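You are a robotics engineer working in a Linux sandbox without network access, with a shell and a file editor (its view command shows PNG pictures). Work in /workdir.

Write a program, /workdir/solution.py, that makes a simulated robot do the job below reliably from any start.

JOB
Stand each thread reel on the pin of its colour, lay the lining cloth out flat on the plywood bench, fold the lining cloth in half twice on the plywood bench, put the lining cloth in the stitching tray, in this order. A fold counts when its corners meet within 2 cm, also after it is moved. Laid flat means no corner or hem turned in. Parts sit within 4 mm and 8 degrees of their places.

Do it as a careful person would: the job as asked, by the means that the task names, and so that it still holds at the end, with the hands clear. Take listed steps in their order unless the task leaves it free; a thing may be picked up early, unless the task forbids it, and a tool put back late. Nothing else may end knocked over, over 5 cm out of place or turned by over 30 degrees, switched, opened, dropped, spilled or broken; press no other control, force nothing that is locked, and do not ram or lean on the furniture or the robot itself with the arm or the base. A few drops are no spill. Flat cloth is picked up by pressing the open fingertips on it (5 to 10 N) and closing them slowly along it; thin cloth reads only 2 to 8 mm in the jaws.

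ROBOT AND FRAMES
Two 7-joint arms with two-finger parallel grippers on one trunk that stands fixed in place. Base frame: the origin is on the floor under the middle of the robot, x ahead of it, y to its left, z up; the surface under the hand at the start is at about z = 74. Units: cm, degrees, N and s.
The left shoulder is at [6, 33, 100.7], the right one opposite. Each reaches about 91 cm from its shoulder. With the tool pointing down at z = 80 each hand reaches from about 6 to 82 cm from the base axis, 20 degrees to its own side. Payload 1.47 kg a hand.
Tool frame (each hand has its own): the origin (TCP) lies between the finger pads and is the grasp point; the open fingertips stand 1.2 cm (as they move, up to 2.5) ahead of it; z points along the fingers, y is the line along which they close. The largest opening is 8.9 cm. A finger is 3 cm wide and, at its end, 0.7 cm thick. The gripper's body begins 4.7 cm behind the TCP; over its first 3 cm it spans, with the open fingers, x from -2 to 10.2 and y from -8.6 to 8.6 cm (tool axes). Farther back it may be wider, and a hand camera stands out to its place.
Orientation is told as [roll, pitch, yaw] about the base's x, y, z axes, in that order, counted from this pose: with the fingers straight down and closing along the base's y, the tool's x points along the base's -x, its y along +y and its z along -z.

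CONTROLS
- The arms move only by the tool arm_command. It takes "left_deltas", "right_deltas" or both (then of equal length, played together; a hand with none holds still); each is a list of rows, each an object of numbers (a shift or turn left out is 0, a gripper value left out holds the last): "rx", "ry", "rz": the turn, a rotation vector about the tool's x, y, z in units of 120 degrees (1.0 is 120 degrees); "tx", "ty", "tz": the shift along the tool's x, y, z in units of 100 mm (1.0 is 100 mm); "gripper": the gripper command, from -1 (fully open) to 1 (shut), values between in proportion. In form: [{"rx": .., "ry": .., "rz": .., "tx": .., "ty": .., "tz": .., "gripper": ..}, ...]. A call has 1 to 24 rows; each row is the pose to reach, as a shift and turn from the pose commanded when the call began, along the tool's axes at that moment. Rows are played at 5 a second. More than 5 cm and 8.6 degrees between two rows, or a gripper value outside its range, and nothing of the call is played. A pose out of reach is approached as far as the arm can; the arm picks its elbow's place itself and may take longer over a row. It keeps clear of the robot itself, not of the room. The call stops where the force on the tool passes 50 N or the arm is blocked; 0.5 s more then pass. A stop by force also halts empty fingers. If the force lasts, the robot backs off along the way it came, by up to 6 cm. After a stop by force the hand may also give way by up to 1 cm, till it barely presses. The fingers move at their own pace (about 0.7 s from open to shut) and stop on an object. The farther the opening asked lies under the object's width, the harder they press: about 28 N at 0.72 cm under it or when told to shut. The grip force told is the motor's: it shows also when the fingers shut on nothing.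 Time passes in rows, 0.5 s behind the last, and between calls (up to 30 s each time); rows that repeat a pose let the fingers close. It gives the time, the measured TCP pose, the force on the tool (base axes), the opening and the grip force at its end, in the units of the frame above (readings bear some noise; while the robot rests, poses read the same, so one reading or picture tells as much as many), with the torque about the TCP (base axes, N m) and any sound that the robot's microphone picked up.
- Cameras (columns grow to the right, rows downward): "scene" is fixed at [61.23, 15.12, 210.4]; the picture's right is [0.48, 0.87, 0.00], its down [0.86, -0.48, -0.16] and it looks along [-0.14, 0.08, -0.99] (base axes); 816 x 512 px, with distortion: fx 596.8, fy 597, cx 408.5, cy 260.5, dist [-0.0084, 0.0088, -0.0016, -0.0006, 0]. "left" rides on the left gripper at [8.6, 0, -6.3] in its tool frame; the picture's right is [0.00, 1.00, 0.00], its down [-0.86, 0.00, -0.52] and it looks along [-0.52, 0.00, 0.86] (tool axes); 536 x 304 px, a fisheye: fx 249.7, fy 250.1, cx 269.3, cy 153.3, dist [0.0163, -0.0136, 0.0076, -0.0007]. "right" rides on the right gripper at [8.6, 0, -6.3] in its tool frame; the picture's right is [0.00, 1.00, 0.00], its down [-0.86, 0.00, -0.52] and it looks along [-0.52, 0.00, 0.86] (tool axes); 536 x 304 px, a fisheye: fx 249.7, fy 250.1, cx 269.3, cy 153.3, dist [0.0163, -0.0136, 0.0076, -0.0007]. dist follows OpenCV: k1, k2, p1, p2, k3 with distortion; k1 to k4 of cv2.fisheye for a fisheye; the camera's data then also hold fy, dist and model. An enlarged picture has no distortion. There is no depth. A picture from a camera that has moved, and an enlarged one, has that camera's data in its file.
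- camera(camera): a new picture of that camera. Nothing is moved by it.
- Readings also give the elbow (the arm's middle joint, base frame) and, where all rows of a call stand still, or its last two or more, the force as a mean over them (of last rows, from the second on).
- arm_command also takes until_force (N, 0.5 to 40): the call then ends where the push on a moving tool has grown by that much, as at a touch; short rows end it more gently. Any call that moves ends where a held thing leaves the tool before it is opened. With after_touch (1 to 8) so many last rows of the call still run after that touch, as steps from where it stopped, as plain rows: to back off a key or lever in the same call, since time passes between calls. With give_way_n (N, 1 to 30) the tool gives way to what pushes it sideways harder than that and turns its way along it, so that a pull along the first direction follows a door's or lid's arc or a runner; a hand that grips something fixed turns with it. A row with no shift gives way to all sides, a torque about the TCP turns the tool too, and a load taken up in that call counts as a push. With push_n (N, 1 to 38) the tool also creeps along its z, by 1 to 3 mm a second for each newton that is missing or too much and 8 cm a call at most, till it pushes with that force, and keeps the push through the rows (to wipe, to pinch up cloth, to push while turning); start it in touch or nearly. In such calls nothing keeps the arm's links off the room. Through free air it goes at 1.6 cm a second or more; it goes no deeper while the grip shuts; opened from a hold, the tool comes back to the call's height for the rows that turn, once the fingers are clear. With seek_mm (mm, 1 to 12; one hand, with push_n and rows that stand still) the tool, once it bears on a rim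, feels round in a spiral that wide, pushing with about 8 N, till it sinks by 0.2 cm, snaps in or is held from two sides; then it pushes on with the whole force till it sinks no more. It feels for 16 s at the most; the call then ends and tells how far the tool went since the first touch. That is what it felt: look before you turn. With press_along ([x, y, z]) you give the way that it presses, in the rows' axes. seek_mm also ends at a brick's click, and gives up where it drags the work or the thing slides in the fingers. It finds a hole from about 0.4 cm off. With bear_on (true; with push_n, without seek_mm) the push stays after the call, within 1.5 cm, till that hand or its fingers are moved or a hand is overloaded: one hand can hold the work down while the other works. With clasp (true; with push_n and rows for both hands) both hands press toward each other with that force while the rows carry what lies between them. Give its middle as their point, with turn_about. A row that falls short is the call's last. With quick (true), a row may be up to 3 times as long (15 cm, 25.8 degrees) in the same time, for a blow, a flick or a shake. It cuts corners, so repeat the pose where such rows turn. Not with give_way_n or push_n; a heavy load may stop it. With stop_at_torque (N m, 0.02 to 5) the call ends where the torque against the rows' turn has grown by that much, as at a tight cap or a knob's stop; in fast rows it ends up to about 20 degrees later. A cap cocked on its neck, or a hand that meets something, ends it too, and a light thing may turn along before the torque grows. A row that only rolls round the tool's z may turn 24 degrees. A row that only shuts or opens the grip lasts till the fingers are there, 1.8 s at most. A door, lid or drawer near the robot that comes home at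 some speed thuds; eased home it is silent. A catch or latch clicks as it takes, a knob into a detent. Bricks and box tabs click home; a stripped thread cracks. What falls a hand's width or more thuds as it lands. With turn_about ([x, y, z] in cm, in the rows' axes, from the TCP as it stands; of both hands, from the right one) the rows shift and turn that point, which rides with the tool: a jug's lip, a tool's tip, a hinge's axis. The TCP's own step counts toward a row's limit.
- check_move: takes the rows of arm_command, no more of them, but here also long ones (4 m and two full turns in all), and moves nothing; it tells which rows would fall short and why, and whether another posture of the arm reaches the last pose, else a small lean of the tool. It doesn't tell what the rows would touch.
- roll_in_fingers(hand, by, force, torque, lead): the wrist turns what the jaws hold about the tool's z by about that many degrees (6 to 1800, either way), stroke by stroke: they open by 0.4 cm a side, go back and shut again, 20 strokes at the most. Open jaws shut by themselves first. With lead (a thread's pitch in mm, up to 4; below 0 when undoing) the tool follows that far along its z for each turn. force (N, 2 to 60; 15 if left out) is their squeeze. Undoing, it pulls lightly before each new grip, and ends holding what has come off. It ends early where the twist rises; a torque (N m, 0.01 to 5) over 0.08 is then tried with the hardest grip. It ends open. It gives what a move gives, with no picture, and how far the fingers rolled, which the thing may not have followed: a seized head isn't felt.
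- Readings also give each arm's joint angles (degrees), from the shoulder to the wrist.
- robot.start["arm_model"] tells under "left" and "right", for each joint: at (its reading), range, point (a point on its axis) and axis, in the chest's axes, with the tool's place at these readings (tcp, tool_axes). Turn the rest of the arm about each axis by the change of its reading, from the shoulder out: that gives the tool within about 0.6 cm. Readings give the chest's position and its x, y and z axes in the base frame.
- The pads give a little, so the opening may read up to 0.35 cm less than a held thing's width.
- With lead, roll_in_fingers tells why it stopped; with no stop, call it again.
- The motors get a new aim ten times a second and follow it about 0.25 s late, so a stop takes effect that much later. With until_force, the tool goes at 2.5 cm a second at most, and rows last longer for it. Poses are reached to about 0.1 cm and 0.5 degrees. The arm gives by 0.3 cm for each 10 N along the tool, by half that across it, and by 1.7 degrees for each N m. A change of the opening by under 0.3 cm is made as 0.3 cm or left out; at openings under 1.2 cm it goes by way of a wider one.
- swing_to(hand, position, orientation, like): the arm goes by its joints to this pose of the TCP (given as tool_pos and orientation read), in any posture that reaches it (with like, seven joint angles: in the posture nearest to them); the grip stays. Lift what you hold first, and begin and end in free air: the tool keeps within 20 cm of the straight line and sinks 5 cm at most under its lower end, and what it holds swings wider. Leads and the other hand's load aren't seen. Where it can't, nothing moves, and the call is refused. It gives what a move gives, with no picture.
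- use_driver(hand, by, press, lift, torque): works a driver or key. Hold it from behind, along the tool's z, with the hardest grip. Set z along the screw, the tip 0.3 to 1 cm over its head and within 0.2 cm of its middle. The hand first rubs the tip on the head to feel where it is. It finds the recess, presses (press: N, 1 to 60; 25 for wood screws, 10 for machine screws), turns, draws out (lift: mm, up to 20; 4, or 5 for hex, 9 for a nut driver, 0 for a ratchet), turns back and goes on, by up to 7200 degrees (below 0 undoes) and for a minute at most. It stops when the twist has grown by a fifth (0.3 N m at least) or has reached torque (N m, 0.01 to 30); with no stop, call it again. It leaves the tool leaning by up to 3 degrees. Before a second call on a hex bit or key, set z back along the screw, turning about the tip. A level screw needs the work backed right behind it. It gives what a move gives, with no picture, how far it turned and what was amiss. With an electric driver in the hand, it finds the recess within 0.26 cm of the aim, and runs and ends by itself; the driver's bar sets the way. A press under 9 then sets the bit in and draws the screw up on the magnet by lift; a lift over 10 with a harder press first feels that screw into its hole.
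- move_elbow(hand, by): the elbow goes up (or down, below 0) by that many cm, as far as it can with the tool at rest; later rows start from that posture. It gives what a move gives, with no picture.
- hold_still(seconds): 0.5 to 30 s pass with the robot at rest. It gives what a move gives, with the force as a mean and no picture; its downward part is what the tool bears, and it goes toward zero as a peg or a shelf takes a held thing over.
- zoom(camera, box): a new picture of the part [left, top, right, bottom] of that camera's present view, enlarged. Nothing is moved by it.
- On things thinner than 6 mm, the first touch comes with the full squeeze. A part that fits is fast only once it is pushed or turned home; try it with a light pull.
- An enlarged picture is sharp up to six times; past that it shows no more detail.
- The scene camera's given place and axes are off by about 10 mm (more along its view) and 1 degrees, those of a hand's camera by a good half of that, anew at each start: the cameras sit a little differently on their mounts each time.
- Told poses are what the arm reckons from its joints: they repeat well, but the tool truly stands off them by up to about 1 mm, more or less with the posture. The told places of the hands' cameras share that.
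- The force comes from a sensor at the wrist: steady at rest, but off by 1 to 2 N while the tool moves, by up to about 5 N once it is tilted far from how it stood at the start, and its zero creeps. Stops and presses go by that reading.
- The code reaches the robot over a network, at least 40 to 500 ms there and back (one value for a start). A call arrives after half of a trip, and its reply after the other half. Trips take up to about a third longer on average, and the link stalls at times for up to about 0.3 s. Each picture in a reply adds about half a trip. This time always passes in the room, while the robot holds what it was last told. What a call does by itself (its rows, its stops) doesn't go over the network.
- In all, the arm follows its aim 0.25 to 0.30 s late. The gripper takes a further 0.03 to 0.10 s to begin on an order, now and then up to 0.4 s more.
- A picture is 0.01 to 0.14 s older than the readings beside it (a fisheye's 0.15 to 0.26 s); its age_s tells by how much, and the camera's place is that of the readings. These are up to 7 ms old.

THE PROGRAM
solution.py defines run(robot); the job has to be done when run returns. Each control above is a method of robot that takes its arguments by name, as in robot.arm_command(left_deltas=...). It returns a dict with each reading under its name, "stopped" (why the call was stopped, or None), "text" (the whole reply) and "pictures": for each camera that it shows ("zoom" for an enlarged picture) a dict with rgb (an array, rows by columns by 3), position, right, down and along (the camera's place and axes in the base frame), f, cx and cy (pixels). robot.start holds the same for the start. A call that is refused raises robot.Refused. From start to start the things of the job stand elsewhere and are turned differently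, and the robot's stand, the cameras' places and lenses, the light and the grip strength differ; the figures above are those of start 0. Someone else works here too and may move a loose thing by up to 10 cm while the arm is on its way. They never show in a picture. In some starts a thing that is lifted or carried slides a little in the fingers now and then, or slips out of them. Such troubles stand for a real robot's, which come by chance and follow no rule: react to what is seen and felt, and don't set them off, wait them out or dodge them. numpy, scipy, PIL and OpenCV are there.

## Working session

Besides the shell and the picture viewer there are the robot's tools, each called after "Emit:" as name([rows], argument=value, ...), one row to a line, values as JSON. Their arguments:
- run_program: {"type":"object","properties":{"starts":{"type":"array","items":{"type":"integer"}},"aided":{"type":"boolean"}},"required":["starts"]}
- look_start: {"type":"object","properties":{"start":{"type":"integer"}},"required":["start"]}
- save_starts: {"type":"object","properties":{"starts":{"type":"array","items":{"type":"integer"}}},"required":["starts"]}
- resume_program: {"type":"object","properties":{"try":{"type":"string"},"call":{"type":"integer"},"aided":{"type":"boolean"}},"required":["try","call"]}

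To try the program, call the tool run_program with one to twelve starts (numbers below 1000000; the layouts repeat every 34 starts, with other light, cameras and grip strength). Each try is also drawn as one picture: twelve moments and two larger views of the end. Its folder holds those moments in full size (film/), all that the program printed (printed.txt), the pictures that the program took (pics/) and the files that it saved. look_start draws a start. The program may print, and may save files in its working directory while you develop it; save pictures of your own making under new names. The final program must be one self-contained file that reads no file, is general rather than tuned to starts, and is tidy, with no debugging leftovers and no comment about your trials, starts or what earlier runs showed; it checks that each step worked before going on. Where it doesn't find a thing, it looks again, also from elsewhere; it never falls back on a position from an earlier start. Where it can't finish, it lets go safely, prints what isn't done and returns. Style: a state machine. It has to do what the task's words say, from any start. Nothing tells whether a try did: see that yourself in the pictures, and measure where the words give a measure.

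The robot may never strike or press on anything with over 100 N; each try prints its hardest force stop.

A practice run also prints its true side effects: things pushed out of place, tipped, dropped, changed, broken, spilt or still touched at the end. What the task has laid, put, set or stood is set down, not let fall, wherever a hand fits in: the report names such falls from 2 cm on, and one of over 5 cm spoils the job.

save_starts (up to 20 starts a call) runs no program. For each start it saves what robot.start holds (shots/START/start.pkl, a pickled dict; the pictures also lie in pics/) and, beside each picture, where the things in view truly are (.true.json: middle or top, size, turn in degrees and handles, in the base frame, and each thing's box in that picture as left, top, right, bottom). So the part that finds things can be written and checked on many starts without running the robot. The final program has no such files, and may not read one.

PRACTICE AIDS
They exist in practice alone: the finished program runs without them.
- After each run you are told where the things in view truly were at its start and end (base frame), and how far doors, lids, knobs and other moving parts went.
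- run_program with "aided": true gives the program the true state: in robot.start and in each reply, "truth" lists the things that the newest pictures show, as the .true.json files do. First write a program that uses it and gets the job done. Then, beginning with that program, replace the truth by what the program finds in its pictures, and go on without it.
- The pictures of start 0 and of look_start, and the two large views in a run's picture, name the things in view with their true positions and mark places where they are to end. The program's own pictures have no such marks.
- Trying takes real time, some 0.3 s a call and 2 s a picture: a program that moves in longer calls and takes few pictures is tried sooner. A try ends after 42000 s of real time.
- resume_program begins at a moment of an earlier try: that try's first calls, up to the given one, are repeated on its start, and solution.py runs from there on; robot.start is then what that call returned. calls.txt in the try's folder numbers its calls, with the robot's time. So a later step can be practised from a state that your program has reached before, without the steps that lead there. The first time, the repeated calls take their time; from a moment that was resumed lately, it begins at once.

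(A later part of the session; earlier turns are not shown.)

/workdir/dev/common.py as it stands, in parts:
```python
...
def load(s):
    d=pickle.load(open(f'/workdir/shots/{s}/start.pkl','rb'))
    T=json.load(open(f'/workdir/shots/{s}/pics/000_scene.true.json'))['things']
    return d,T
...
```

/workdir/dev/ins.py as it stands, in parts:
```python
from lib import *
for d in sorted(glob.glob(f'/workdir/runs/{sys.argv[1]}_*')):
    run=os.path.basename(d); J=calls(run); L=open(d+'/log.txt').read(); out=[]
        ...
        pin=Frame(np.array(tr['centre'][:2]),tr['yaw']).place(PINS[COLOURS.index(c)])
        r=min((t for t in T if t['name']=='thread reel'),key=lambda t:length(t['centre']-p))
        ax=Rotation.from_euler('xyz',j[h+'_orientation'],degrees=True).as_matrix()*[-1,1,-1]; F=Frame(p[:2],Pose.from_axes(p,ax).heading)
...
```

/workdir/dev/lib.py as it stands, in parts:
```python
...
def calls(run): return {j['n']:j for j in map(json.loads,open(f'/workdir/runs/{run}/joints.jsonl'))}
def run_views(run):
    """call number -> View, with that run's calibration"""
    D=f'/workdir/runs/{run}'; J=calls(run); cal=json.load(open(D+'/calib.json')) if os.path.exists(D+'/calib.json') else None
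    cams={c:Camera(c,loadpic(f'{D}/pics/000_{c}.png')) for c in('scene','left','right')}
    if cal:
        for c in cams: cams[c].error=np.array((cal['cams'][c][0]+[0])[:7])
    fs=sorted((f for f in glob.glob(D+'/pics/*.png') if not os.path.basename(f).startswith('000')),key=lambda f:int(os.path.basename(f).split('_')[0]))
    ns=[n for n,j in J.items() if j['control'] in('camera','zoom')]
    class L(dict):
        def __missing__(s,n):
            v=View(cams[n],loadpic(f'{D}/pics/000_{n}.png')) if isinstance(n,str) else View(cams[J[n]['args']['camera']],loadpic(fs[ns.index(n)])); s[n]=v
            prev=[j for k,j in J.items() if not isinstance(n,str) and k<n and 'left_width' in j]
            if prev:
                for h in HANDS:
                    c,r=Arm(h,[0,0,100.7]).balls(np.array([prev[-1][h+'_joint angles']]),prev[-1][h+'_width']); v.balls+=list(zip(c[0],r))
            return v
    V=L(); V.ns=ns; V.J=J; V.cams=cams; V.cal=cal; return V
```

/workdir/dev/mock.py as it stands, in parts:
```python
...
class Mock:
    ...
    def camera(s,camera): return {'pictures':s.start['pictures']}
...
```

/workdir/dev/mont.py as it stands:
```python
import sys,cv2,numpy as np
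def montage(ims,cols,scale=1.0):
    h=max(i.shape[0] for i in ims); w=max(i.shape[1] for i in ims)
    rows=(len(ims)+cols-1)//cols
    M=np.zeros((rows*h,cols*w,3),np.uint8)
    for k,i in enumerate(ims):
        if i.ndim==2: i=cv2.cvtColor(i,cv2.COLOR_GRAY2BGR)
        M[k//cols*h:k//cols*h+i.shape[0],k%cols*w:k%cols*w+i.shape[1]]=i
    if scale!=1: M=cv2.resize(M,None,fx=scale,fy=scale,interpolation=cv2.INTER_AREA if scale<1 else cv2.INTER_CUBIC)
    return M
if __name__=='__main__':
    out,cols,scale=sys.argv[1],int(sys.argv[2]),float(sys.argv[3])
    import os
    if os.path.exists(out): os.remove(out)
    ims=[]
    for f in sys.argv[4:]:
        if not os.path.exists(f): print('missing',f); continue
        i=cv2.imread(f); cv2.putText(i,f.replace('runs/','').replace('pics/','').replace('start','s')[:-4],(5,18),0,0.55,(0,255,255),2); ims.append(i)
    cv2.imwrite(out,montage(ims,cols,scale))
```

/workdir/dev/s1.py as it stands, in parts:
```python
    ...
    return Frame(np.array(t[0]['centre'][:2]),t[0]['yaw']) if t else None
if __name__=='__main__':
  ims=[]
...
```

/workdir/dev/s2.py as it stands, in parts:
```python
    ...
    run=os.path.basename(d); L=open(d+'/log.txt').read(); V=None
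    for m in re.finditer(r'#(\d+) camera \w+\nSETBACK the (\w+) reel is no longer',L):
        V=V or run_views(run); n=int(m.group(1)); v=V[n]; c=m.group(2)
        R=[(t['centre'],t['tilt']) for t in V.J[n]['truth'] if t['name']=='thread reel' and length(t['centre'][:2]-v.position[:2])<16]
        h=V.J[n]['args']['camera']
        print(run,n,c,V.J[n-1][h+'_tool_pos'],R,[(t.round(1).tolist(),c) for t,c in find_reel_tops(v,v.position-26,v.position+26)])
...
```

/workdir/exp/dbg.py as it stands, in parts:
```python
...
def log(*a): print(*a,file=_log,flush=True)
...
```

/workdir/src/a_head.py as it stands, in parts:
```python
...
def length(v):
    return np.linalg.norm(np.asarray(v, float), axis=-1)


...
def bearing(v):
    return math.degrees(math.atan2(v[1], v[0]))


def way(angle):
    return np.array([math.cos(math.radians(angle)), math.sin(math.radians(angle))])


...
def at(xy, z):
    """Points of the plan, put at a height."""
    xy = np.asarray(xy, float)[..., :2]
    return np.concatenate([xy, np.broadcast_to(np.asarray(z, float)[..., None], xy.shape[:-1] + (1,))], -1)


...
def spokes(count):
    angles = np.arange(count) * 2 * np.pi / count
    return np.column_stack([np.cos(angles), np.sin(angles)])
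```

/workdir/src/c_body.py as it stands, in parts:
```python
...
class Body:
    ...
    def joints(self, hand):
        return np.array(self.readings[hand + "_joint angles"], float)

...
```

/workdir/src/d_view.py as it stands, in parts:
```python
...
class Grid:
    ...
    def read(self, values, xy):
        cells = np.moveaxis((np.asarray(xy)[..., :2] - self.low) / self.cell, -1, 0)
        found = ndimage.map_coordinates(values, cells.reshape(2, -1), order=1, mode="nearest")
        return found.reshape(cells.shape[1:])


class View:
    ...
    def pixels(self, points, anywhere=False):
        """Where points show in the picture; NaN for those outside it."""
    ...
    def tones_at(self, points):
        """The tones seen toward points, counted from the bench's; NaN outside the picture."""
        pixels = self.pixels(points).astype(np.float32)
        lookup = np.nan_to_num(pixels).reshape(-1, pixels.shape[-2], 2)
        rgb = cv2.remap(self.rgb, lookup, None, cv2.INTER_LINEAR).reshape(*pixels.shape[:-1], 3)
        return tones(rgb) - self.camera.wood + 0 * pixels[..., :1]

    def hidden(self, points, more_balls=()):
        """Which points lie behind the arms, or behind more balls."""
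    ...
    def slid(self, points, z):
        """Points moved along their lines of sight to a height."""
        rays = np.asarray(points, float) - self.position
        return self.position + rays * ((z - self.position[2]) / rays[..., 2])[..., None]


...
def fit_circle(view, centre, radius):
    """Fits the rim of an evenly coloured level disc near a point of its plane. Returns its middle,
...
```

```bash
cd /workdir/runs; for s in 2 6 7 10 12; do grep -m1 -B9 "SETBACK it found no way" 008_start$s/log.txt | cut -c1-150 | sed 's/real [0-9]* cpu//'; n=$(grep -m1 -B9 "SETBACK it found no way" 008_start$s/log.txt | grep swing | tail -1 | grep -o '#[0-9]*' | tr -d '#'); python - <<EOF
import json
for l in open('008_start$s/joints.jsonl'):
    j=json.loads(l)
    if j['n']==${n:-0}: print({k:j[k] for k in j if 'joint' in k or 'pos' in k or 'elbow' in k})
EOF
echo; done; for s in 3 7 13 16; do grep -m1 -B4 "SETBACK no clear way" 008_start$s/log.txt | cut -c1-150 | sed 's/real [0-9]* cpu//'; done
```

```text
  #108 [205.5s  18] swing  R [ 39.52 -13.16  98.66] h30 l[21. 12.] w8.88 F[-0.1  0.4  0.2] dq 88 off 0.6
  #109 camera right
  #110 [208.6s  18] swing  R [ 20.94 -59.02 101.03] h-45 l[ 0. -0.] w8.88 F[0.  0.5 0.4] dq 88 off 1.8
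  #111 [211.2s  19] swing  L [ 36.9   40.6  104.84] h-14 l[11. -7.] w4.81 F[ 0.2 -0.3  0. ] dq 52 off 0.5
  #112 REFUSED it found no way there; nothing moved
  #113 [213.1s  19] swing  L [ 21.92  41.66 100.39] h-23 l[  7. -11.] w4.81 F[ 0.2 -0.1 -0.2] dq 46 off 7.3
  #114 REFUSED it found no way there; nothing moved
  #115 REFUSED it found no way there; nothing moved
  #116 REFUSED it found no way there; nothing moved
SETBACK it found no way there; nothing moved
{'left_tool_pos': [21.92, 41.66, 100.39], 'left_joint angles': [-101.7, -75.3, 27.9, 151.2, 35.2, 112.0, -109.5], 'left_elbow': [13.89, 6.89, 112.61], 'right_tool_pos': [21.0, -58.98, 101.02], 'right_joint angles': [-58.1, -35.4, -1.5, 141.3, -1.0, 74.0, -13.9], 'right_elbow': [-0.81, -22.3, 127.61], 'chest position': [0.0, -0.01, 100.69]}

  #304 [590.5s  41] swing  R [ 18.6  -49.65  90.68] h-131 l[-0. -0.] w8.87 F[0.  0.3 0. ] dq 77 off 1.8
  #305 camera right
  #306 [595.0s  41] swing  R [ 17.06 -50.29  90.52] h29 l[11.  6.] w8.87 F[-0.3  0.3 -0.1] dq 159 off 0.2
  #307 camera right
  #308 [598.5s  42] swing  R [ 27.01 -62.3   94.53] h29 l[11.  6.] w8.87 F[-0.6  0.  -0.4] dq 36 off 1.4
  #309 [602.4s  42] swing  R [ 15.64 -21.2   94.96] h163 l[-30.  -4.] w8.87 F[ 0.1  0.7 -0.2] dq 110 off 0.3
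  #310 REFUSED it found no way there; nothing moved
  #311 REFUSED it found no way there; nothing moved
  #312 REFUSED it found no way there; nothing moved
SETBACK it found no way there; nothing moved
{'left_tool_pos': [31.99, 47.97, 95.04], 'left_joint angles': [-29.0, -33.3, -0.8, 149.8, -0.5, 63.5, -14.3], 'left_elbow': [-4.31, 27.41, 128.1], 'right_tool_pos': [15.64, -21.2, 94.96], 'right_joint angles': [47.3, -43.1, -13.3, 154.9, 5.9, 93.3, -124.6], 'right_elbow': [-4.2, -45.79, 125.6], 'chest position': [0.01, -0.01, 100.68]}

  #161 [275.4s  27] swing  R [  3.72 -16.31  99.11] h186 l[-7. -2.] w4.79 F[-0.3 -0.4 -0.5] dq 59 off 0.2
  #162 [278.1s  27] swing  R [ -6.29 -16.32  99.23] h127 l[-7.  9.] w4.79 F[-0.3 -0.3 -0.6] dq 96 off 2.8
  #163 camera right
  #164 REFUSED it found no way there; nothing moved
  #165 REFUSED it found no way there; nothing moved
  #166 [280.1s  27] swing  R [  1.69 -18.54  97.77] h85 l[3. 7.] w4.79 F[-0.5 -0.2 -0.3] dq 29 off 2.9
  #167 REFUSED it found no way there; nothing moved
  #168 [281.2s  27] swing  R [  5.21 -20.46  97.08] h64 l[7. 4.] w4.79 F[-0.6 -0.5 -0.4] dq 13 off 3.7
  #169 REFUSED it found no way there; nothing moved
SETBACK it found no way there; nothing moved
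{'left_tool_pos': [35.59, 38.17, 100.97], 'left_joint angles': [-58.6, -46.0, 36.2, 139.9, 25.5, 81.0, -41.1], 'left_elbow': [-0.8, 15.9, 124.11], 'right_tool_pos': [5.21, -20.46, 97.08], 'right_joint angles': [103.9, -85.6, 3.4, 166.6, -4.7, 96.8, 39.6], 'right_elbow': [12.61, -60.99, 108.18], 'chest position': [0.0, 0.01, 100.7]}

  #131 camera scene
  #132 [260.0s  23] swing  L [31.96 47.97 99.02] h15 l[-0. -0.] w3.81 F[ 0.3 -0.3 -0.6] dq 44 off 3.9
  #133 REFUSED it found no way there; nothing moved
  #134 [261.9s  23] swing  L [21.89 46.7  98.63] h22 l[3. 0.] w3.81 F[ 0.2 -0.1 -0.1] dq 26 off 5.0
  #135 REFUSED it found no way there; nothing moved
  #136 [263.6s  23] swing  L [19.21 45.27 97.3 ] h23 l[7. 1.] w3.81 F[ 0.  -0.3  0.1] dq 13 off 5.7
  #137 REFUSED it found no way there; nothing moved
  #138 [265.1s  23] swing  L [18.42 44.72 96.38] h23 l[9. 3.] w3.81 F[ 0.2 -0.1 -0.4] dq 6 off 6.1
  #139 REFUSED it found no way there; nothing moved
SETBACK it found no way there; nothing moved
{'left_tool_pos': [18.42, 44.72, 96.38], 'left_joint angles': [-94.9, -89.0, 23.0, 165.5, 33.0, 99.4, -64.4], 'left_elbow': [10.6, 4.09, 106.0], 'right_tool_pos': [20.95, -59.04, 101.0], 'right_joint angles': [-57.8, -35.5, -1.9, 141.4, -1.1, 73.9, -14.2], 'right_elbow': [-0.9, -22.3, 127.61], 'chest position': [-0.02, 0.0, 100.69]}

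  #87 [173.3s  14] swing  R [ 20.95 -58.98 100.99] h-45 l[0. 0.] w4.81 F[ 0.3  0.2 -0.3] dq 58 off 1.8
  #88 [176.0s  14] swing  L [46.76 21.89 99.23] h-15 l[12. -3.] w4.81 F[ 0.   0.1 -0.1] dq 35 off 0.5
  #89 camera left
  #90 [180.4s  15] swing  L [ 46.68  21.94 109.23] h-15 l[12. -3.] w4.81 F[ 0.   0.1 -0.2] dq 60 off 3.6
  #91 REFUSED it found no way there; nothing moved
  #92 [183.2s  15] swing  L [ 25.    41.03 102.54] h-19 l[-4. -7.] w4.81 F[ 0.1  0.1 -0.1] dq 66 off 6.4
  #93 REFUSED it found no way there; nothing moved
  #94 REFUSED it found no way there; nothing moved
  #95 REFUSED it found no way there; nothing moved
SETBACK it found no way there; nothing moved
{'left_tool_pos': [25.0, 41.03, 102.54], 'left_joint angles': [-89.6, -66.6, 34.1, 142.2, 30.0, 107.1, -89.0], 'left_elbow': [8.8, 7.81, 116.29], 'right_tool_pos': [21.02, -58.98, 101.02], 'right_joint angles': [-58.0, -35.2, -1.5, 141.2, -0.9, 74.1, -14.2], 'right_elbow': [-0.79, -22.39, 127.69], 'chest position': [0.01, 0.0, 100.71]}

  #77 camera left
  #78 [158.4s  15] swing  L [23.86 28.99 96.68] h-124 l[-22. -33.] w8.89 F[0.3 0.2 0.3] dq 7 off 2.8
  #79 [164.8s  15] swing  L [10.56 18.68 87.91] h16 l[38. 11.] w8.89 F[-0.5 -1.2 -0.9] dq 289 off 4.8
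  #80 camera left
SETBACK no clear way for the left arm
  #59 [115.2s  10] swing  R [17.67 -7.   90.51] h66 l[ 5. 11.] w3.81 F[-0.4 -0.4 -0.1] dq 58 off 1.3
  #60 camera right
  #61 [118.6s  12] swing  R [27.66 -7.01 94.49] h66 l[ 5. 11.] w3.81 F[-0.3 -0.7 -0.1] dq 20 off 0.5
  #62 [121.5s  12] swing  R [ 20.89 -58.95 101.01] h-45 l[-0. -0.] w3.81 F[-0.1 -0.4 -0.2] dq 106 off 1.7
SETBACK no clear way for the left arm
  #151 camera left
  #152 [274.2s  25] swing  L [20.6  54.79 99.66] h16 l[53. 15.] w4.75 F[-0.1 -0.2 -0.5] dq 236 off 5.2
  #153 [275.8s  25] swing  L [10.61 54.83 89.7 ] h16 l[53. 15.] w4.75 F[-0.2  0.  -0.5] dq 39 off 5.0
  #154 camera left
SETBACK no clear way for the left arm
  #242 [429.9s  36] arm_c  R [ 14.09 -21.52  91.  ] h-80 l[  5. -29.] w4.83 F[-0.1 -0.8 -1. ]
  TRUTH [(52.8, -18.1, 78.8, 0), (49.5, -22.4, 78.8, 0), (43.0, -30.8, 78.8, 0), (56.2, -13.8, 78.8, 0), (46.3, -26.5, 78.8, 0)]
STATE choose_reel black right 30 None
STATE find_reel black right 30 None
SETBACK no clear way for the right arm
```

```bash
cd /workdir/dev; cat > tops_data.py <<'EOF'
from lib import *
import pickle
ORD=['blue','white','pink','yellow','black']
def all_views(pats=('007','008'),maxn=330):
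    for pat in pats:
      for d in sorted(glob.glob(f'/workdir/runs/{pat}_*')):
        run=os.path.basename(d)
        if not os.path.exists(d+'/calib.json') or os.path.getsize(d+'/joints.jsonl')>2e7: continue
        V=run_views(run); last=None
        for n in sorted(V.J):
            if n>maxn: break
            R=[t for t in V.J[n].get('truth',[]) if t['name']=='thread reel']
            if len(R)==5: last=dict(zip(ORD,R))
            if n in V.ns and last and V.J[n]['args']['camera']!='scene':
                for t in R:
                    c=min(last,key=lambda c:length(np.subtract(last[c]['centre'],t['centre']))); last[c]=t
                yield run,n,V[n],dict(last); del V[n]
if __name__=='__main__':
  rows=[]
  for run,n,v,R in all_views():
    for c,t in R.items():
        if 5<t['tilt']<175 or t['centre'][2]>80: continue
        top=np.array(t['centre'])+[0,0,2.8]; rim=top+at(1.9*spokes(12),0.)
        d=v.position-top
        if length(d)>45 or np.isnan(v.pixels(rim)).any() or v.hidden(rim).any(): continue
        m,r,s=fit_circle(v,top,1.5)
        if s<0.5: m=top
        ring=np.nanmean(v.tones_at(m+at(spokes(24),0.)),0); bore=np.nanmean(v.tones_at(m+at(.2*spokes(8),0.)),0)
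        side=np.array([at(m[:2]+1.35*way(bearing(d)+turn),m[2]-down) for turn in(-20,0,20) for down in(2.5,3,3.5,4,4.5)])
        th=np.median(v.tones_at(side),0)
        rows.append(dict(run=run,n=n,c=c,dist=length(d),obl=length(d[:2])/d[2],r=r,s=s,off=length(m-top),ring=ring,bore=bore,th=th,z=top[2],h=d[2],hid=v.hidden(side).mean()))
  pickle.dump(rows,open('/workdir/tmp/tops.pkl','wb')); print(len(rows))
EOF
time python tops_data.py 2>&1 | tail -3; python - <<'EOF'
import pickle,numpy as np
np.set_printoptions(precision=2,suppress=True,linewidth=170)
R=pickle.load(open('/workdir/tmp/tops.pkl','rb'))
P=[0.5,3,25,50,75,97,99.5]
g=lambda k,f=lambda r:True:np.array([r[k] for r in R if f(r)])
print('share',np.percentile(g('s'),P)); print('ring\n',np.nanpercentile(g('ring',lambda r:r['s']>.6),P,axis=0).T)
print('contrast',np.nanpercentile((g('ring')-g('bore'))[g('s')>.6,0],P))
for lo,hi in((0,16),(16,22),(22,30),(30,45)):
    f=lambda r:lo<r['dist']<=hi and r['s']>.8 and r['obl']<1
    print(lo,hi,len(g('r',f)),'r',np.percentile(g('r',f),P))
for c in ['blue','white','pink','yellow','black']:
    f=lambda r:r['c']==c and .25<r['obl']<1.6 and r['hid']==0 and r['s']>.6 and r['z']<81
    print(c,len(g('r',f)));print(np.nanpercentile(g('th',f),P,axis=0).T); print('  rel',np.nanpercentile((g('th',f)-g('ring',f))[:,0],P))
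EOF
```

```text
    v=View(cams[n],loadpic(f'{D}/pics/000_{n}.png')) if isinstance(n,str) else View(cams[J[n]['args']['camera']],loadpic(fs[ns.index(n)])); s[n]=v
                                                                                                                         ~~^^^^^^^^^^^^^
IndexError: list index out of range
real	0m8.698s
user	0m8.083s
sys	0m0.254s
Traceback (most recent call last):
  File "<stdin>", line 3, in <module>
FileNotFoundError: [Errno 2] No such file or directory: '/workdir/tmp/tops.pkl'
```

```bash
cd /workdir/runs; for d in 007_* 008_*; do echo $d $(ls $d/pics/*.png | wc -l) $(grep -c '"control": "\(camera\|zoom\)"' $d/joints.jsonl) $(ls $d/pics/*.png | sed -n '4p;$p' | xargs -n1 basename); done; ls 008_start7/pics | grep png | tr '\n' ' ' | cut -c1-900; tail -3 008_start7/calls.txt | cut -c1-200
```

```text
007_start0 39 36 002_right.png 136_scene.png
007_start14 52 49 002_right.png 184_scene.png
007_start17 40 37 004_right.png 132_scene.png
007_start23 42 39 002_right.png 145_scene.png
007_start25 4 1 002_right.png 002_right.png
007_start26 40 37 002_right.png 133_scene.png
007_start29 38 35 002_right.png 131_scene.png
007_start30 40 37 002_right.png 139_scene.png
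007_start31 41 38 004_right.png 140_scene.png
007_start4 42 39 002_right.png 137_scene.png
007_start8 59 108 002_right.png 155_scene.png
007_start9 37 34 004_right.png 119_scene.png
008_start1 82 79 002_right.png 310_zoom.png
008_start10 141 138 002_right.png 548_left.png
008_start12 87 84 002_right.png 390_zoom.png
008_start13 152 149 002_right.png 541_zoom.png
008_start16 112 109 005_right.png 401_zoom.png
008_start2 145 142 002_right.png 538_zoom.png
008_start20 118 115 002_right.png 428_left.png
008_start22 53 50 002_right.png 271_zoom.png
008_start3 79 76 002_right.png 314_zoom.png
008_start33 223 220 004_right.png 688_right.png
008_start6 148 145 002_right.png 507_zoom.png
008_start7 160 157 002_right.png 609_right.png
000_left.png 000_right.png 000_scene.png 002_right.png 005_right.png 007_right.png 009_right.png 013_left.png 016_left.png 018_left.png 020_left.png 023_scene.png 027_left.png 032_left.png 037_left.png 045_right.png 050_right.png 058_right.png 061_right.png 063_right.png 065_scene.png 067_right.png 070_right.png 072_right.png 075_right.png 082_right.png 085_right.png 088_left.png 091_left.png 093_left.png 095_left.png 098_scene.png 100_right.png 102_right.png 105_right.png 107_right.png 114_right.png 116_right.png 120_left.png 122_left.png 124_left.png 126_left.png 129_scene.png 131_right.png 133_right.png 136_right.png 138_right.png 145_right.png 147_right.png 150_left.png 152_left.png 155_left.png 157_left.png 159_scene.png 161_right.png 163_right.png 165_right.png 167_right.png 174_right.png 176_right.png 180_left.png 186_right.png 192_right.png 202_right.png 213_right.png 223_right.p
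543 955.0 s swing_to
544 955.1 s camera
545 958.5 s swing_to
```

```bash
cd /workdir/dev; sed -i "s/ns=\[n for n,j in J.items() if j\['control'\] in('camera','zoom')\]/ns=[n for n,j in J.items() if j['control'] in('camera','zoom')][:len(fs)]/" lib.py; time python tops_data.py 2>&1 | tail -3; cat > tops_stat.py <<'EOF'
import pickle,numpy as np
np.set_printoptions(precision=2,suppress=True,linewidth=170)
R=pickle.load(open('/workdir/tmp/tops.pkl','rb'))
P=[0.5,3,25,50,75,97,99.5]
g=lambda k,f=lambda r:True:np.array([r[k] for r in R if f(r)])
print('share',np.percentile(g('s'),P)); print('ring\n',np.nanpercentile(g('ring',lambda r:r['s']>.6),P,axis=0).T)
print('contrast',np.nanpercentile((g('ring')-g('bore'))[g('s')>.6,0],P))
for lo,hi in((0,16),(16,22),(22,30),(30,45)):
    f=lambda r:lo<r['dist']<=hi and r['s']>.8 and r['obl']<1
    print(lo,hi,len(g('r',f)),'r',np.percentile(g('r',f),P))
for c in ['blue','white','pink','yellow','black']:
    f=lambda r:r['c']==c and .25<r['obl']<1.6 and r['hid']==0 and r['s']>.6 and r['z']<81
    print(c,len(g('r',f)));print(np.nanpercentile(g('th',f),P,axis=0).T); print('  rel',np.nanpercentile((g('th',f)-g('ring',f))[:,0],P))
EOF
python tops_stat.py
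```

```text
1874
share [0.52 0.66 0.88 0.98 1.   1.   1.  ]
ring
 [[-0.37 -0.21  0.04  0.2   0.36  0.59  0.71]
 [-0.27 -0.15 -0.12 -0.12 -0.11 -0.09 -0.08]
 [ 0.17  0.19  0.23  0.25  0.26  0.29  0.3 ]]
contrast [0.35 0.69 1.46 1.88 2.32 2.94 3.13]
0 16 172 r [1.45 1.46 1.48 1.5  1.52 1.54 1.58]
16 22 475 r [1.46 1.47 1.5  1.52 1.53 1.7  1.78]
22 30 636 r [1.47 1.48 1.52 1.53 1.55 1.85 1.87]
30 45 177 r [1.47 1.48 1.52 1.54 1.56 1.6  1.61]
blue 160
[[-1.44 -1.33 -1.18 -1.08 -0.97 -0.76 -0.7 ]
 [-0.45 -0.42 -0.37 -0.33 -0.3  -0.23 -0.21]
 [ 0.39  0.43  0.49  0.52  0.57  0.65  0.67]]
  rel [-1.9  -1.78 -1.47 -1.2  -0.92 -0.73 -0.68]
white 162
[[-0.57 -0.53 -0.42 -0.35 -0.27 -0.    0.08]
 [-0.08 -0.07 -0.04 -0.03 -0.02  0.    0.01]
 [ 0.04  0.05  0.07  0.09  0.12  0.17  0.18]]
  rel [-1.13 -1.04 -0.82 -0.52 -0.24 -0.02  0.03]
pink 142
[[-1.17 -1.12 -0.98 -0.89 -0.73 -0.54 -0.45]
 [ 0.57  0.59  0.67  0.7   0.73  0.77  0.78]
 [ 0.3   0.33  0.39  0.41  0.45  0.55  0.57]]
  rel [-1.64 -1.49 -1.25 -1.1  -0.85 -0.48 -0.44]
yellow 139
[[-1.15 -1.1  -0.89 -0.77 -0.66 -0.43 -0.36]
 [ 0.1   0.11  0.12  0.13  0.14  0.15  0.16]
 [-0.97 -0.95 -0.89 -0.82 -0.71 -0.54 -0.51]]
  rel [-1.5  -1.39 -1.06 -0.8  -0.66 -0.54 -0.46]
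black 119
[[-1.82 -1.78 -1.64 -1.58 -1.44 -1.27 -0.9 ]
 [-0.07 -0.07 -0.04 -0.03 -0.02  0.01  0.04]
 [ 0.04  0.1   0.13  0.15  0.16  0.21  0.23]]
  rel [-2.25 -2.21 -1.98 -1.79 -1.53 -1.24 -0.8 ]
real	0m33.751s
user	0m32.032s
sys	0m0.833s
```

```bash
cd /workdir/dev; cat > s3.py <<'EOF'
from lib import *
for run,n,p in(('008_start6',34,[63,.6,79.6]),('008_start7',232,[62,-36.9,81.6]),('008_start7',552,[69.5,-22.4,81.6])):
    V=run_views(run); v=V[n]; m,r,s=fit_circle(v,np.array(p),1.5); print(run,m,r,s,np.nanmean(v.tones_at(m+at(spokes(24),0.)),0),np.nanstd(v.tones_at(m+at(spokes(24),0.)),0),np.nanmean(v.tones_at(m+at(.2*spokes(8),0.)),0),v.camera.wood)
    q=v.slid(m,80.1); print('   at 80.1',fit_circle(v,q,1.5))
EOF
python s3.py; sed -n '/#251 /,/#270 /p' ../runs/008_start7/log.txt | grep -v "^   " | cut -c1-150 | sed 's/real [0-9]* cpu//' | tail -14
```

```text
008_start6 [63.04  0.7  79.6 ] 1.4713710350584304 0.890625 [ 0.36 -0.25  0.29] [0.02 0.02 0.01] [-1.43  0.32  0.17] [ 5.17  0.28 -0.37]
   at 80.1 (array([63.43,  0.92, 80.1 ]), np.float64(1.3911757553832862), np.float64(0.828125))
008_start7 [ 62.03 -36.81  81.6 ] 1.5395102093425461 0.953125 [-0.06 -0.12  0.26] [0.14 0.01 0.01] [-2.59 -0.14  0.38] [ 4.91  0.11 -0.28]
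   at 80.1 (array([ 61.23, -36.63,  80.1 ]), np.float64(1.7474444197945582), np.float64(0.890625))
008_start7 [ 69.45 -22.31  81.6 ] 1.5653744283639504 0.859375 [ 0.33 -0.13  0.27] [0.06 0.01 0.01] [-2.1   0.6   0.41] [ 4.91  0.11 -0.28]
   at 80.1 (array([ 68.75, -23.34,  80.1 ]), np.float64(1.7916471214965395), np.float64(0.859375))
  #263 [411.8s  36] arm_c  R [ 64.82 -43.38  90.89] h-10 l[29. -5.] w3.81 F[-0.9 -0.9 -0.5]
  #264 camera right
  TRUTH [(62.5, -36.7, 78.8, 0), (49.4, 16.3, 76.8, 0), (66.5, -21.7, 78.8, 0), (64.8, -43.4, 78.8, 0), (66.1, -27.1, 78.8, 0)]
STATE choose_reel yellow right 30 None
STATE plan_reel black right 30 None
STATE take_reel black right 15 None
  #265 [415.0s  37] swing  R [49.11 16.63 90.98] h49 l[10. 11.] w3.81 F[-1.2 -0.5 -0.8] dq 58 off 0.8
  #266 [416.2s  37] arm_c  R [49.28 16.4  84.13] h49 l[10. 12.] w4.79 F[-0.6 -0.9 -0.8]
  #267 camera right
  #268 [418.9s  37] arm_c {'until_force': 8} R [49.28 16.43 79.57] h49 l[10. 12.] w4.79 F[-0.7 -1.1 -0.8]
  #269 [421.8s  37] arm_c  R [49.19 16.65 90.87] h49 l[10. 11.] w2.9 F[-0.5 -0.8 -1. ]
  TRUTH [(62.5, -36.7, 78.8, 0), (49.2, 16.6, 88.1, 0), (66.5, -21.7, 78.8, 0), (64.8, -43.4, 78.8, 0), (66.1, -27.1, 78.8, 0)]
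STATE pin_reel black right 15 None
  #270 [423.8s  37] swing  R [ 63.96 -29.45  90.89] h50 l[ 9. 12.] w2.9 F[-0.5 -1.  -1.3] dq 61 off 1.5
```

```bash
cd /workdir/dev; cat > ly.py <<'EOF'
from lib import *
ORD=['blue','white','pink','yellow','black']
for d in sorted(glob.glob(f'/workdir/runs/{sys.argv[1]}_*')):
    L=open(d+'/log.txt').read()
    for m in re.finditer(r'#(\d+) camera \w+\n  LYING \(array\((\[.*?\])\), array\((\[.*?\])\)\).*\n  TRUTH (.*)\nSTATE right_reel (\w+)',L):
        n,mid,ax,T,c=m.groups(); mid=np.array(eval(mid)); T=eval(T); t=min(T,key=lambda t:length(mid-t[:3]))
        rest=L[m.end():]; rest=rest[:rest.index('STATE choose_reel')] if 'STATE choose_reel' in rest else rest
        J=calls(os.path.basename(d)); tt=min((x for x in J[int(n)]['truth'] if x['name']=='thread reel'),key=lambda x:length(mid-x['centre']),default={})
        print(os.path.basename(d)[4:],n,c,mid,'yaw',round(bearing(ax)%180),'z',round(ax[2],2),'err',mid-t[:3],t[3],tt.get('yaw',0)%180,[x[-22:] for x in re.findall(r'(?:STATE|SETBACK) (?:(?:\w+_reel)|.*)',rest)])
EOF
python ly.py 008 | cut -c1-220
```

```text
Traceback (most recent call last):
  File "/workdir/dev/ly.py", line 9, in <module>
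    print(os.path.basename(d)[4:],n,c,mid,'yaw',round(bearing(ax)%180),'z',round(ax[2],2),'err',mid-t[:3],t[3],tt.get('yaw',0)%180,[x[-22:] for x in re.findall(r'(?:STATE|SETBACK) (?:(?:\w+_reel)|.*)',rest)])
                                                      ~~~~~~~^^^^
  File "/workdir/src/a_head.py", line 45, in bearing
    return math.degrees(math.atan2(v[1], v[0]))
                        ~~~~~~~~~~^^^^^^^^^^^^
TypeError: must be real number, not str
```

```bash
cd /workdir/dev; sed -i 's/mid=np.array(eval(mid));/mid=np.array(eval(mid)); ax=eval(ax);/' ly.py; python ly.py 008 | cut -c1-220
```

```text
start1 51 pink [ 47.11 -49.16  77.33] yaw 55 z -0.18 err [-0.19  0.04 -0.27] 86 142.0 [' along as the tool got', 'STATE recover_reel']
start1 69 pink [ 47.09 -49.17  77.38] yaw 55 z -0.19 err [-0.21  0.03 -0.22] 86 142.0 [' along as the tool got', 'STATE recover_reel']
start1 87 pink [ 47.01 -49.2   77.28] yaw 55 z -0.18 err [-0.19  0.   -0.32] 86 142.0 [' along as the tool got', 'STATE recover_reel']
start1 157 pink [ 46.96 -49.42  77.35] yaw 56 z -0.19 err [-0.24  0.08 -0.25] 86 143.0 ['STATE shift_reel', 'ke the lying pink reel', 'STATE recover_reel']
start1 169 pink [ 46.95 -49.41  77.28] yaw 56 z -0.2 err [-0.25  0.09 -0.32] 86 143.0 ['STATE shift_reel', 'ke the lying pink reel', 'STATE recover_reel']
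start12 218 white [ 67.66 -39.26  76.87] yaw 77 z -0.29 err [0.06 0.24 0.17] 106 20.0 ['STATE set_reel', 'STATE find_reel', 'y there; nothing moved', 'STATE recover_reel']
start13 254 white [24.52 60.48 77.49] yaw 151 z -0.89 err [-45.28  72.18  -1.31] 0 36.0 ['STATE shift_reel', 'e the lying white reel', 'STATE recover_reel']
start2 79 white [55.68 21.8  75.67] yaw 117 z 0.01 err [-0.02  0.1   0.27] 90 27.0 [' along as the tool got', 'STATE recover_reel']
start2 95 white [55.7  21.74 75.7 ] yaw 117 z 0.01 err [0.   0.04 0.3 ] 90 27.0 ['STATE set_reel', 'STATE find_reel', 'y there; nothing moved', 'STATE recover_reel']
start2 188 white [ 81.33 -63.56  77.88] yaw 165 z -0.91 err [ 14.43 -14.46  -0.92] 0 7.0 ['STATE shift_reel', 'e the lying white reel', 'STATE recover_reel']
start2 202 white [ 80.9  -63.05  80.64] yaw 173 z -0.92 err [ 14.   -13.95   1.84] 0 7.0 ['STATE shift_reel', 'e the lying white reel', 'STATE recover_reel']
start20 56 pink [ 60.37 -14.79  75.4 ] yaw 167 z -0.0 err [ 0.27 -0.09  0.  ] 90 77.0 ['STATE shift_reel']
start20 76 pink [59.21 -7.92 75.41] yaw 45 z 0.0 err [0.11 0.18 0.01] 90 135.0 ['STATE set_reel', 'STATE find_reel']
start20 202 white [86.44 58.53 76.62] yaw 23 z -0.75 err [15.74 84.13 -2.18] 180 51.0 ['STATE shift_reel', 'e the lying white reel', 'STATE recover_reel']
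start33 52 black [44.81 35.72 75.4 ] yaw 120 z -0.0 err [0.11 0.12 0.  ] 90 31.0 ['s now the measured one', 'STATE recover_reel']
start33 69 black [55.08 37.08 75.67] yaw 33 z -0.19 err [0.28 0.08 0.27] 90 124.0 ['STATE shift_reel']
start33 89 black [35.3  -6.55 75.4 ] yaw 146 z -0.0 err [ 0.2  -0.05  0.  ] 90 56.0 ['STATE set_reel', 'STATE find_reel']
start33 180 yellow [51.68 54.3  76.13] yaw 132 z 0.52 err [ 0.38 -0.3   0.73] 90 40.0 ['s now the measured one', 'STATE recover_reel']
start33 197 yellow [51.43 54.14 76.06] yaw 130 z -0.47 err [ 0.33 -0.36  0.66] 90 39.0 ['STATE set_reel', 'STATE find_reel', 'STATE right_reel', 'STATE set_reel', 'STATE find_reel']
start33 219 yellow [72.03 -3.18 75.4 ] yaw 149 z 0.0 err [ 0.33 -0.18  0.  ] 90 59.0 ['STATE set_reel', 'STATE find_reel']
start33 571 white [69.88 63.22 82.49] yaw 22 z -0.25 err [-5.72 80.12  3.69] 0 76.0 ['STATE shift_reel', 'e the lying white reel', 'STATE recover_reel']
start33 611 white [95.03 61.81 80.96] yaw 37 z -0.76 err [19.43 78.71  2.16] 0 76.0 ['STATE shift_reel', 'e the lying white reel', 'STATE recover_reel']
start6 91 white [ 61.52 -36.87  75.55] yaw 121 z -0.04 err [0.12 0.03 0.15] 90 30.0 ['STATE shift_reel', 's now the measured one', 'STATE recover_reel']
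start6 112 white [59.63 14.22 75.58] yaw 29 z -0.0 err [0.03 0.02 0.18] 90 119.0 ['STATE set_reel', 'STATE find_reel']
start6 235 white [ 38.27 -50.57  81.65] yaw 65 z -0.81 err [-0.03 -0.27  2.85] 0 31.0 [' is not in the fingers', 'STATE recover_reel']
start7 376 white [ 65.9  -27.28  83.04] yaw 58 z -0.98 err [-0.2  -0.18  4.24] 0 59.0 [' is not in the fingers', 'STATE recover_reel']
start7 396 white [ 66.   -27.09  82.48] yaw 77 z 1.0 err [-0.1   0.01  3.68] 0 59.0 [' is not in the fingers', 'STATE recover_reel']
start7 416 white [ 66.03 -27.04  82.25] yaw 139 z 1.0 err [-0.07  0.06  3.45] 0 59.0 [' is not in the fingers', 'STATE recover_reel']
start7 439 white [ 66.07 -27.08  82.31] yaw 121 z 0.99 err [-0.03  0.02  3.51] 0 59.0 [' is not in the fingers', 'STATE recover_reel']
start7 480 blue [ 66.62 -33.77  79.73] yaw 150 z -0.99 err [-0.08  1.03  2.33] 90 156.0 ['STATE shift_reel', ' is not in the fingers', 'STATE recover_reel']
start7 500 blue [ 68.6  -34.23  77.43] yaw 45 z 0.84 err [0.7  1.07 0.03] 90 139.0 [' is not in the fingers', 'STATE recover_reel']
start7 521 blue [ 68.87 -34.99  76.99] yaw 5 z 0.0 err [-0.03  0.11 -0.41] 90 94.0 ['STATE shift_reel']
```

```bash
cd /workdir/runs; sed -n '/#80 /,/#84 /p;/#96 /,/#106 /p' 008_start2/log.txt | cut -c1-190 | sed 's/real [0-9]* cpu//'; python - <<'EOF'
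import json
for l in open('008_start2/joints.jsonl'):
    j=json.loads(l)
    if j['n'] in(82,83): print(j['text'][:900]); print([(t['name'],t.get('centre')) for t in j['truth']])
EOF
```

```text
  #80 [153.1s  15] swing  L [52.62 23.39 94.39] h-38 l[ 22. -23.] w4.77 F[ 0.2  0.3 -0.4] dq 64 off 1.9
  #81 [155.0s  15] swing  L [54.76 23.57 91.01] h-63 l[ 20. -40.] w4.77 F[ 0.4  0.1 -0.6] dq 51 off 9.9
  #82 [156.6s  15] arm_c  L [54.77 23.57 81.15] h-63 l[ 20. -40.] w4.77 F[ 0.3  0.1 -0.7]
  #83 [158.8s  15] arm_c {'until_force': 8} L [54.84 23.59 78.5 ] h-63 l[ 20. -40.] w4.77 F[-0.1 -0.2  0.6]
        stopped in row 1 (left hand): the force on the tool changed by as much as was asked; the commanded pose now lies on the row's line, as far along as the tool got
SETBACK stopped in row 1 (left hand): the force on the tool changed by as much as was asked; the commanded pose now lies on the row's line, as far along as the tool got
STATE recover_reel white left -45 [ 44.  -10.5  78.8]
  #84 [160.8s  15] arm_c  L [54.79 23.66 90.99] h-63 l[ 20. -40.] w4.77 F[ 0.2  0.  -0.2]
  #96 [180.3s  17] swing  L [53.52 21.57 94.31] h-38 l[ 4. 13.] w4.77 F[ 0.1 -0.5 -0.3] dq 47 off 0.7
  #97 [182.0s  17] swing  L [56.64 19.9  91.  ] h-63 l[-16.  32.] w4.77 F[-0.2 -0.3  0.5] dq 39 off 0.3
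  #98 [183.5s  17] arm_c  L [56.6  20.   81.27] h-63 l[-16.  32.] w4.77 F[ 0.1 -0.9  0.2]
  #99 [185.8s  17] arm_c {'until_force': 8} L [56.58 19.96 77.24] h-64 l[-16.  32.] w4.77 F[-0.1 -0.7 -0.3]
  #100 [188.0s  17] arm_c  L [56.55 19.87 91.03] h-63 l[-17.  32.] w2.77 F[ 0.1 -0.7 -0.6]
  TRUTH [(64.3, 15.7, 76.8, 0), (55.6, 21.6, 89.0, 90), (80.0, -41.2, 78.8, 0), (51.7, 33.4, 77.7, 0), (75.5, -44.1, 78.8, 0)]
STATE set_reel_down white left 55 [ 44.  -10.5  78.8]
  #101 [190.4s  18] swing  L [50.27  4.64 94.97] h-56 l[10. -5.] w2.77 F[ 0.4 -0.3 -0.4] dq 50 off 2.1
  #102 [193.0s  18] swing  L [ 44.   -10.52  91.02] h-49 l[ 36. -42.] w2.77 F[ 0.3  0.1 -0.8] dq 79 off 2.1
  #103 [194.5s  18] arm_c  L [ 44.03 -10.47  81.31] h-49 l[ 37. -41.] w2.77 F[ 0.6  0.2 -0.8]
  #104 [197.1s  18] arm_c {'until_force': 3} L [ 44.03 -10.49  78.8 ] h-49 l[ 36. -41.] w2.77 F[0.1 0.4 0.3]
        stopped in row 9 (left hand): the force on the tool changed by as much as was asked; the commanded pose now lies on the row's line, as far along as the tool got
  #105 [199.5s  18] arm_c  L [ 43.93 -10.56  91.03] h-49 l[ 36. -41.] w4.81 F[ 0.   0.3 -0.5]
  #106 camera left
time_s: 156.6
left_tool_pos: [54.77, 23.57, 81.15]
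left_orientation: [0.0, 44.6, 116.6]
left_ft_force: [0.3, 0.1, -0.7]
left_wrist_torque: [-0.07, 0.0, -0.03]
left_width: 4.77
left_finger_force: 0.1
left_joint angles: [7.0, 16.1, -7.9, 132.4, 81.5, 41.6, -133.0]
left_elbow: [19.12, 32.11, 127.4]
right_tool_pos: [21.13, -59.01, 100.99]
right_orientation: [0.0, 0.1, 135.1]
right_ft_force: [-0.1, 0.3, 0.3]
right_wrist_torque: [-0.04, -0.01, -0.01]
right_width: 8.88
right_finger_force: 0.2
right_joint angles: [-57.9, -35.3, -1.5, 141.3, -0.9, 73.9, -14.1]
right_elbow: [-0.79, -22.31, 127.6]
left joints allow a turn about the tool's z of: [40.0, -300.0]
chest position: [0.0, -0.01, 100.69]
chest axes: [[1.0, 0.0, 0.0], [0.0, 1.0, 0.0], [0.0, 0.0, 1.0]]
[('stitching tray', [63.2, -34.2, 76.7]), ('thread reel', [64.3, 15.7, 76.8]), ('thread reel', [55.7, 21.7, 75.4]), ('thread reel', [80.0, -41.2, 78.8]), ('thread reel', [51.6, 33.4, 77.7]), ('thread reel', [75.5, -44.1, 78.8]), ('lining cloth', [48.6, 7.0, 76.3]), ('plywood bench', None), ('stitching tray', None), ('reel board', [45.5, 34.2, 74.4])]
time_s: 158.8
left_tool_pos: [54.84, 23.59, 78.5]
left_orientation: [-0.1, 44.4, 116.6]
left_ft_force: [-0.1, -0.2, 0.6]
left_wrist_torque: [0.05, 0.02, 0.01]
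left_width: 4.77
left_finger_force: 0.1
left_joint angles: [6.6, 20.4, -7.1, 131.1, 85.3, 41.1, -137.4]
left_elbow: [21.1, 31.89, 126.41]
right_tool_pos: [21.13, -59.01, 100.99]
right_orientation: [0.0, 0.1, 135.1]
right_ft_force: [0.0, 0.3, 0.1]
right_wrist_torque: [-0.04, 0.01, 0.01]
right_width: 8.88
right_finger_force: 0.0
right_joint angles: [-57.9, -35.3, -1.5, 141.3, -0.9, 73.9, -14.1]
right_elbow: [-0.81, -22.41, 127.59]
left joints allow a turn about the tool's z of: [30.0, -310.0]
chest position: [0.0, -0.01, 100.69]
chest axes: [[1.0, 0.0, 0.0], [0.0, 1.0, 0.0], [0.0, 0.0, 1.0]]
stopped in row 1 (left hand): the force on the tool changed by as much as was asked; the commanded pose now lies on the row's line, as far along
[('stitching tray', [63.2, -34.2, 76.7]), ('thread reel', [64.3, 15.7, 76.8]), ('thread reel', [55.7, 21.7, 75.4]), ('thread reel', [80.0, -41.2, 78.8]), ('thread reel', [51.7, 33.4, 77.7]), ('thread reel', [75.5, -44.1, 78.8]), ('lining cloth', [48.6, 7.0, 76.3]), ('plywood bench', None), ('stitching tray', None), ('reel board', [45.5, 34.2, 74.4])]
```

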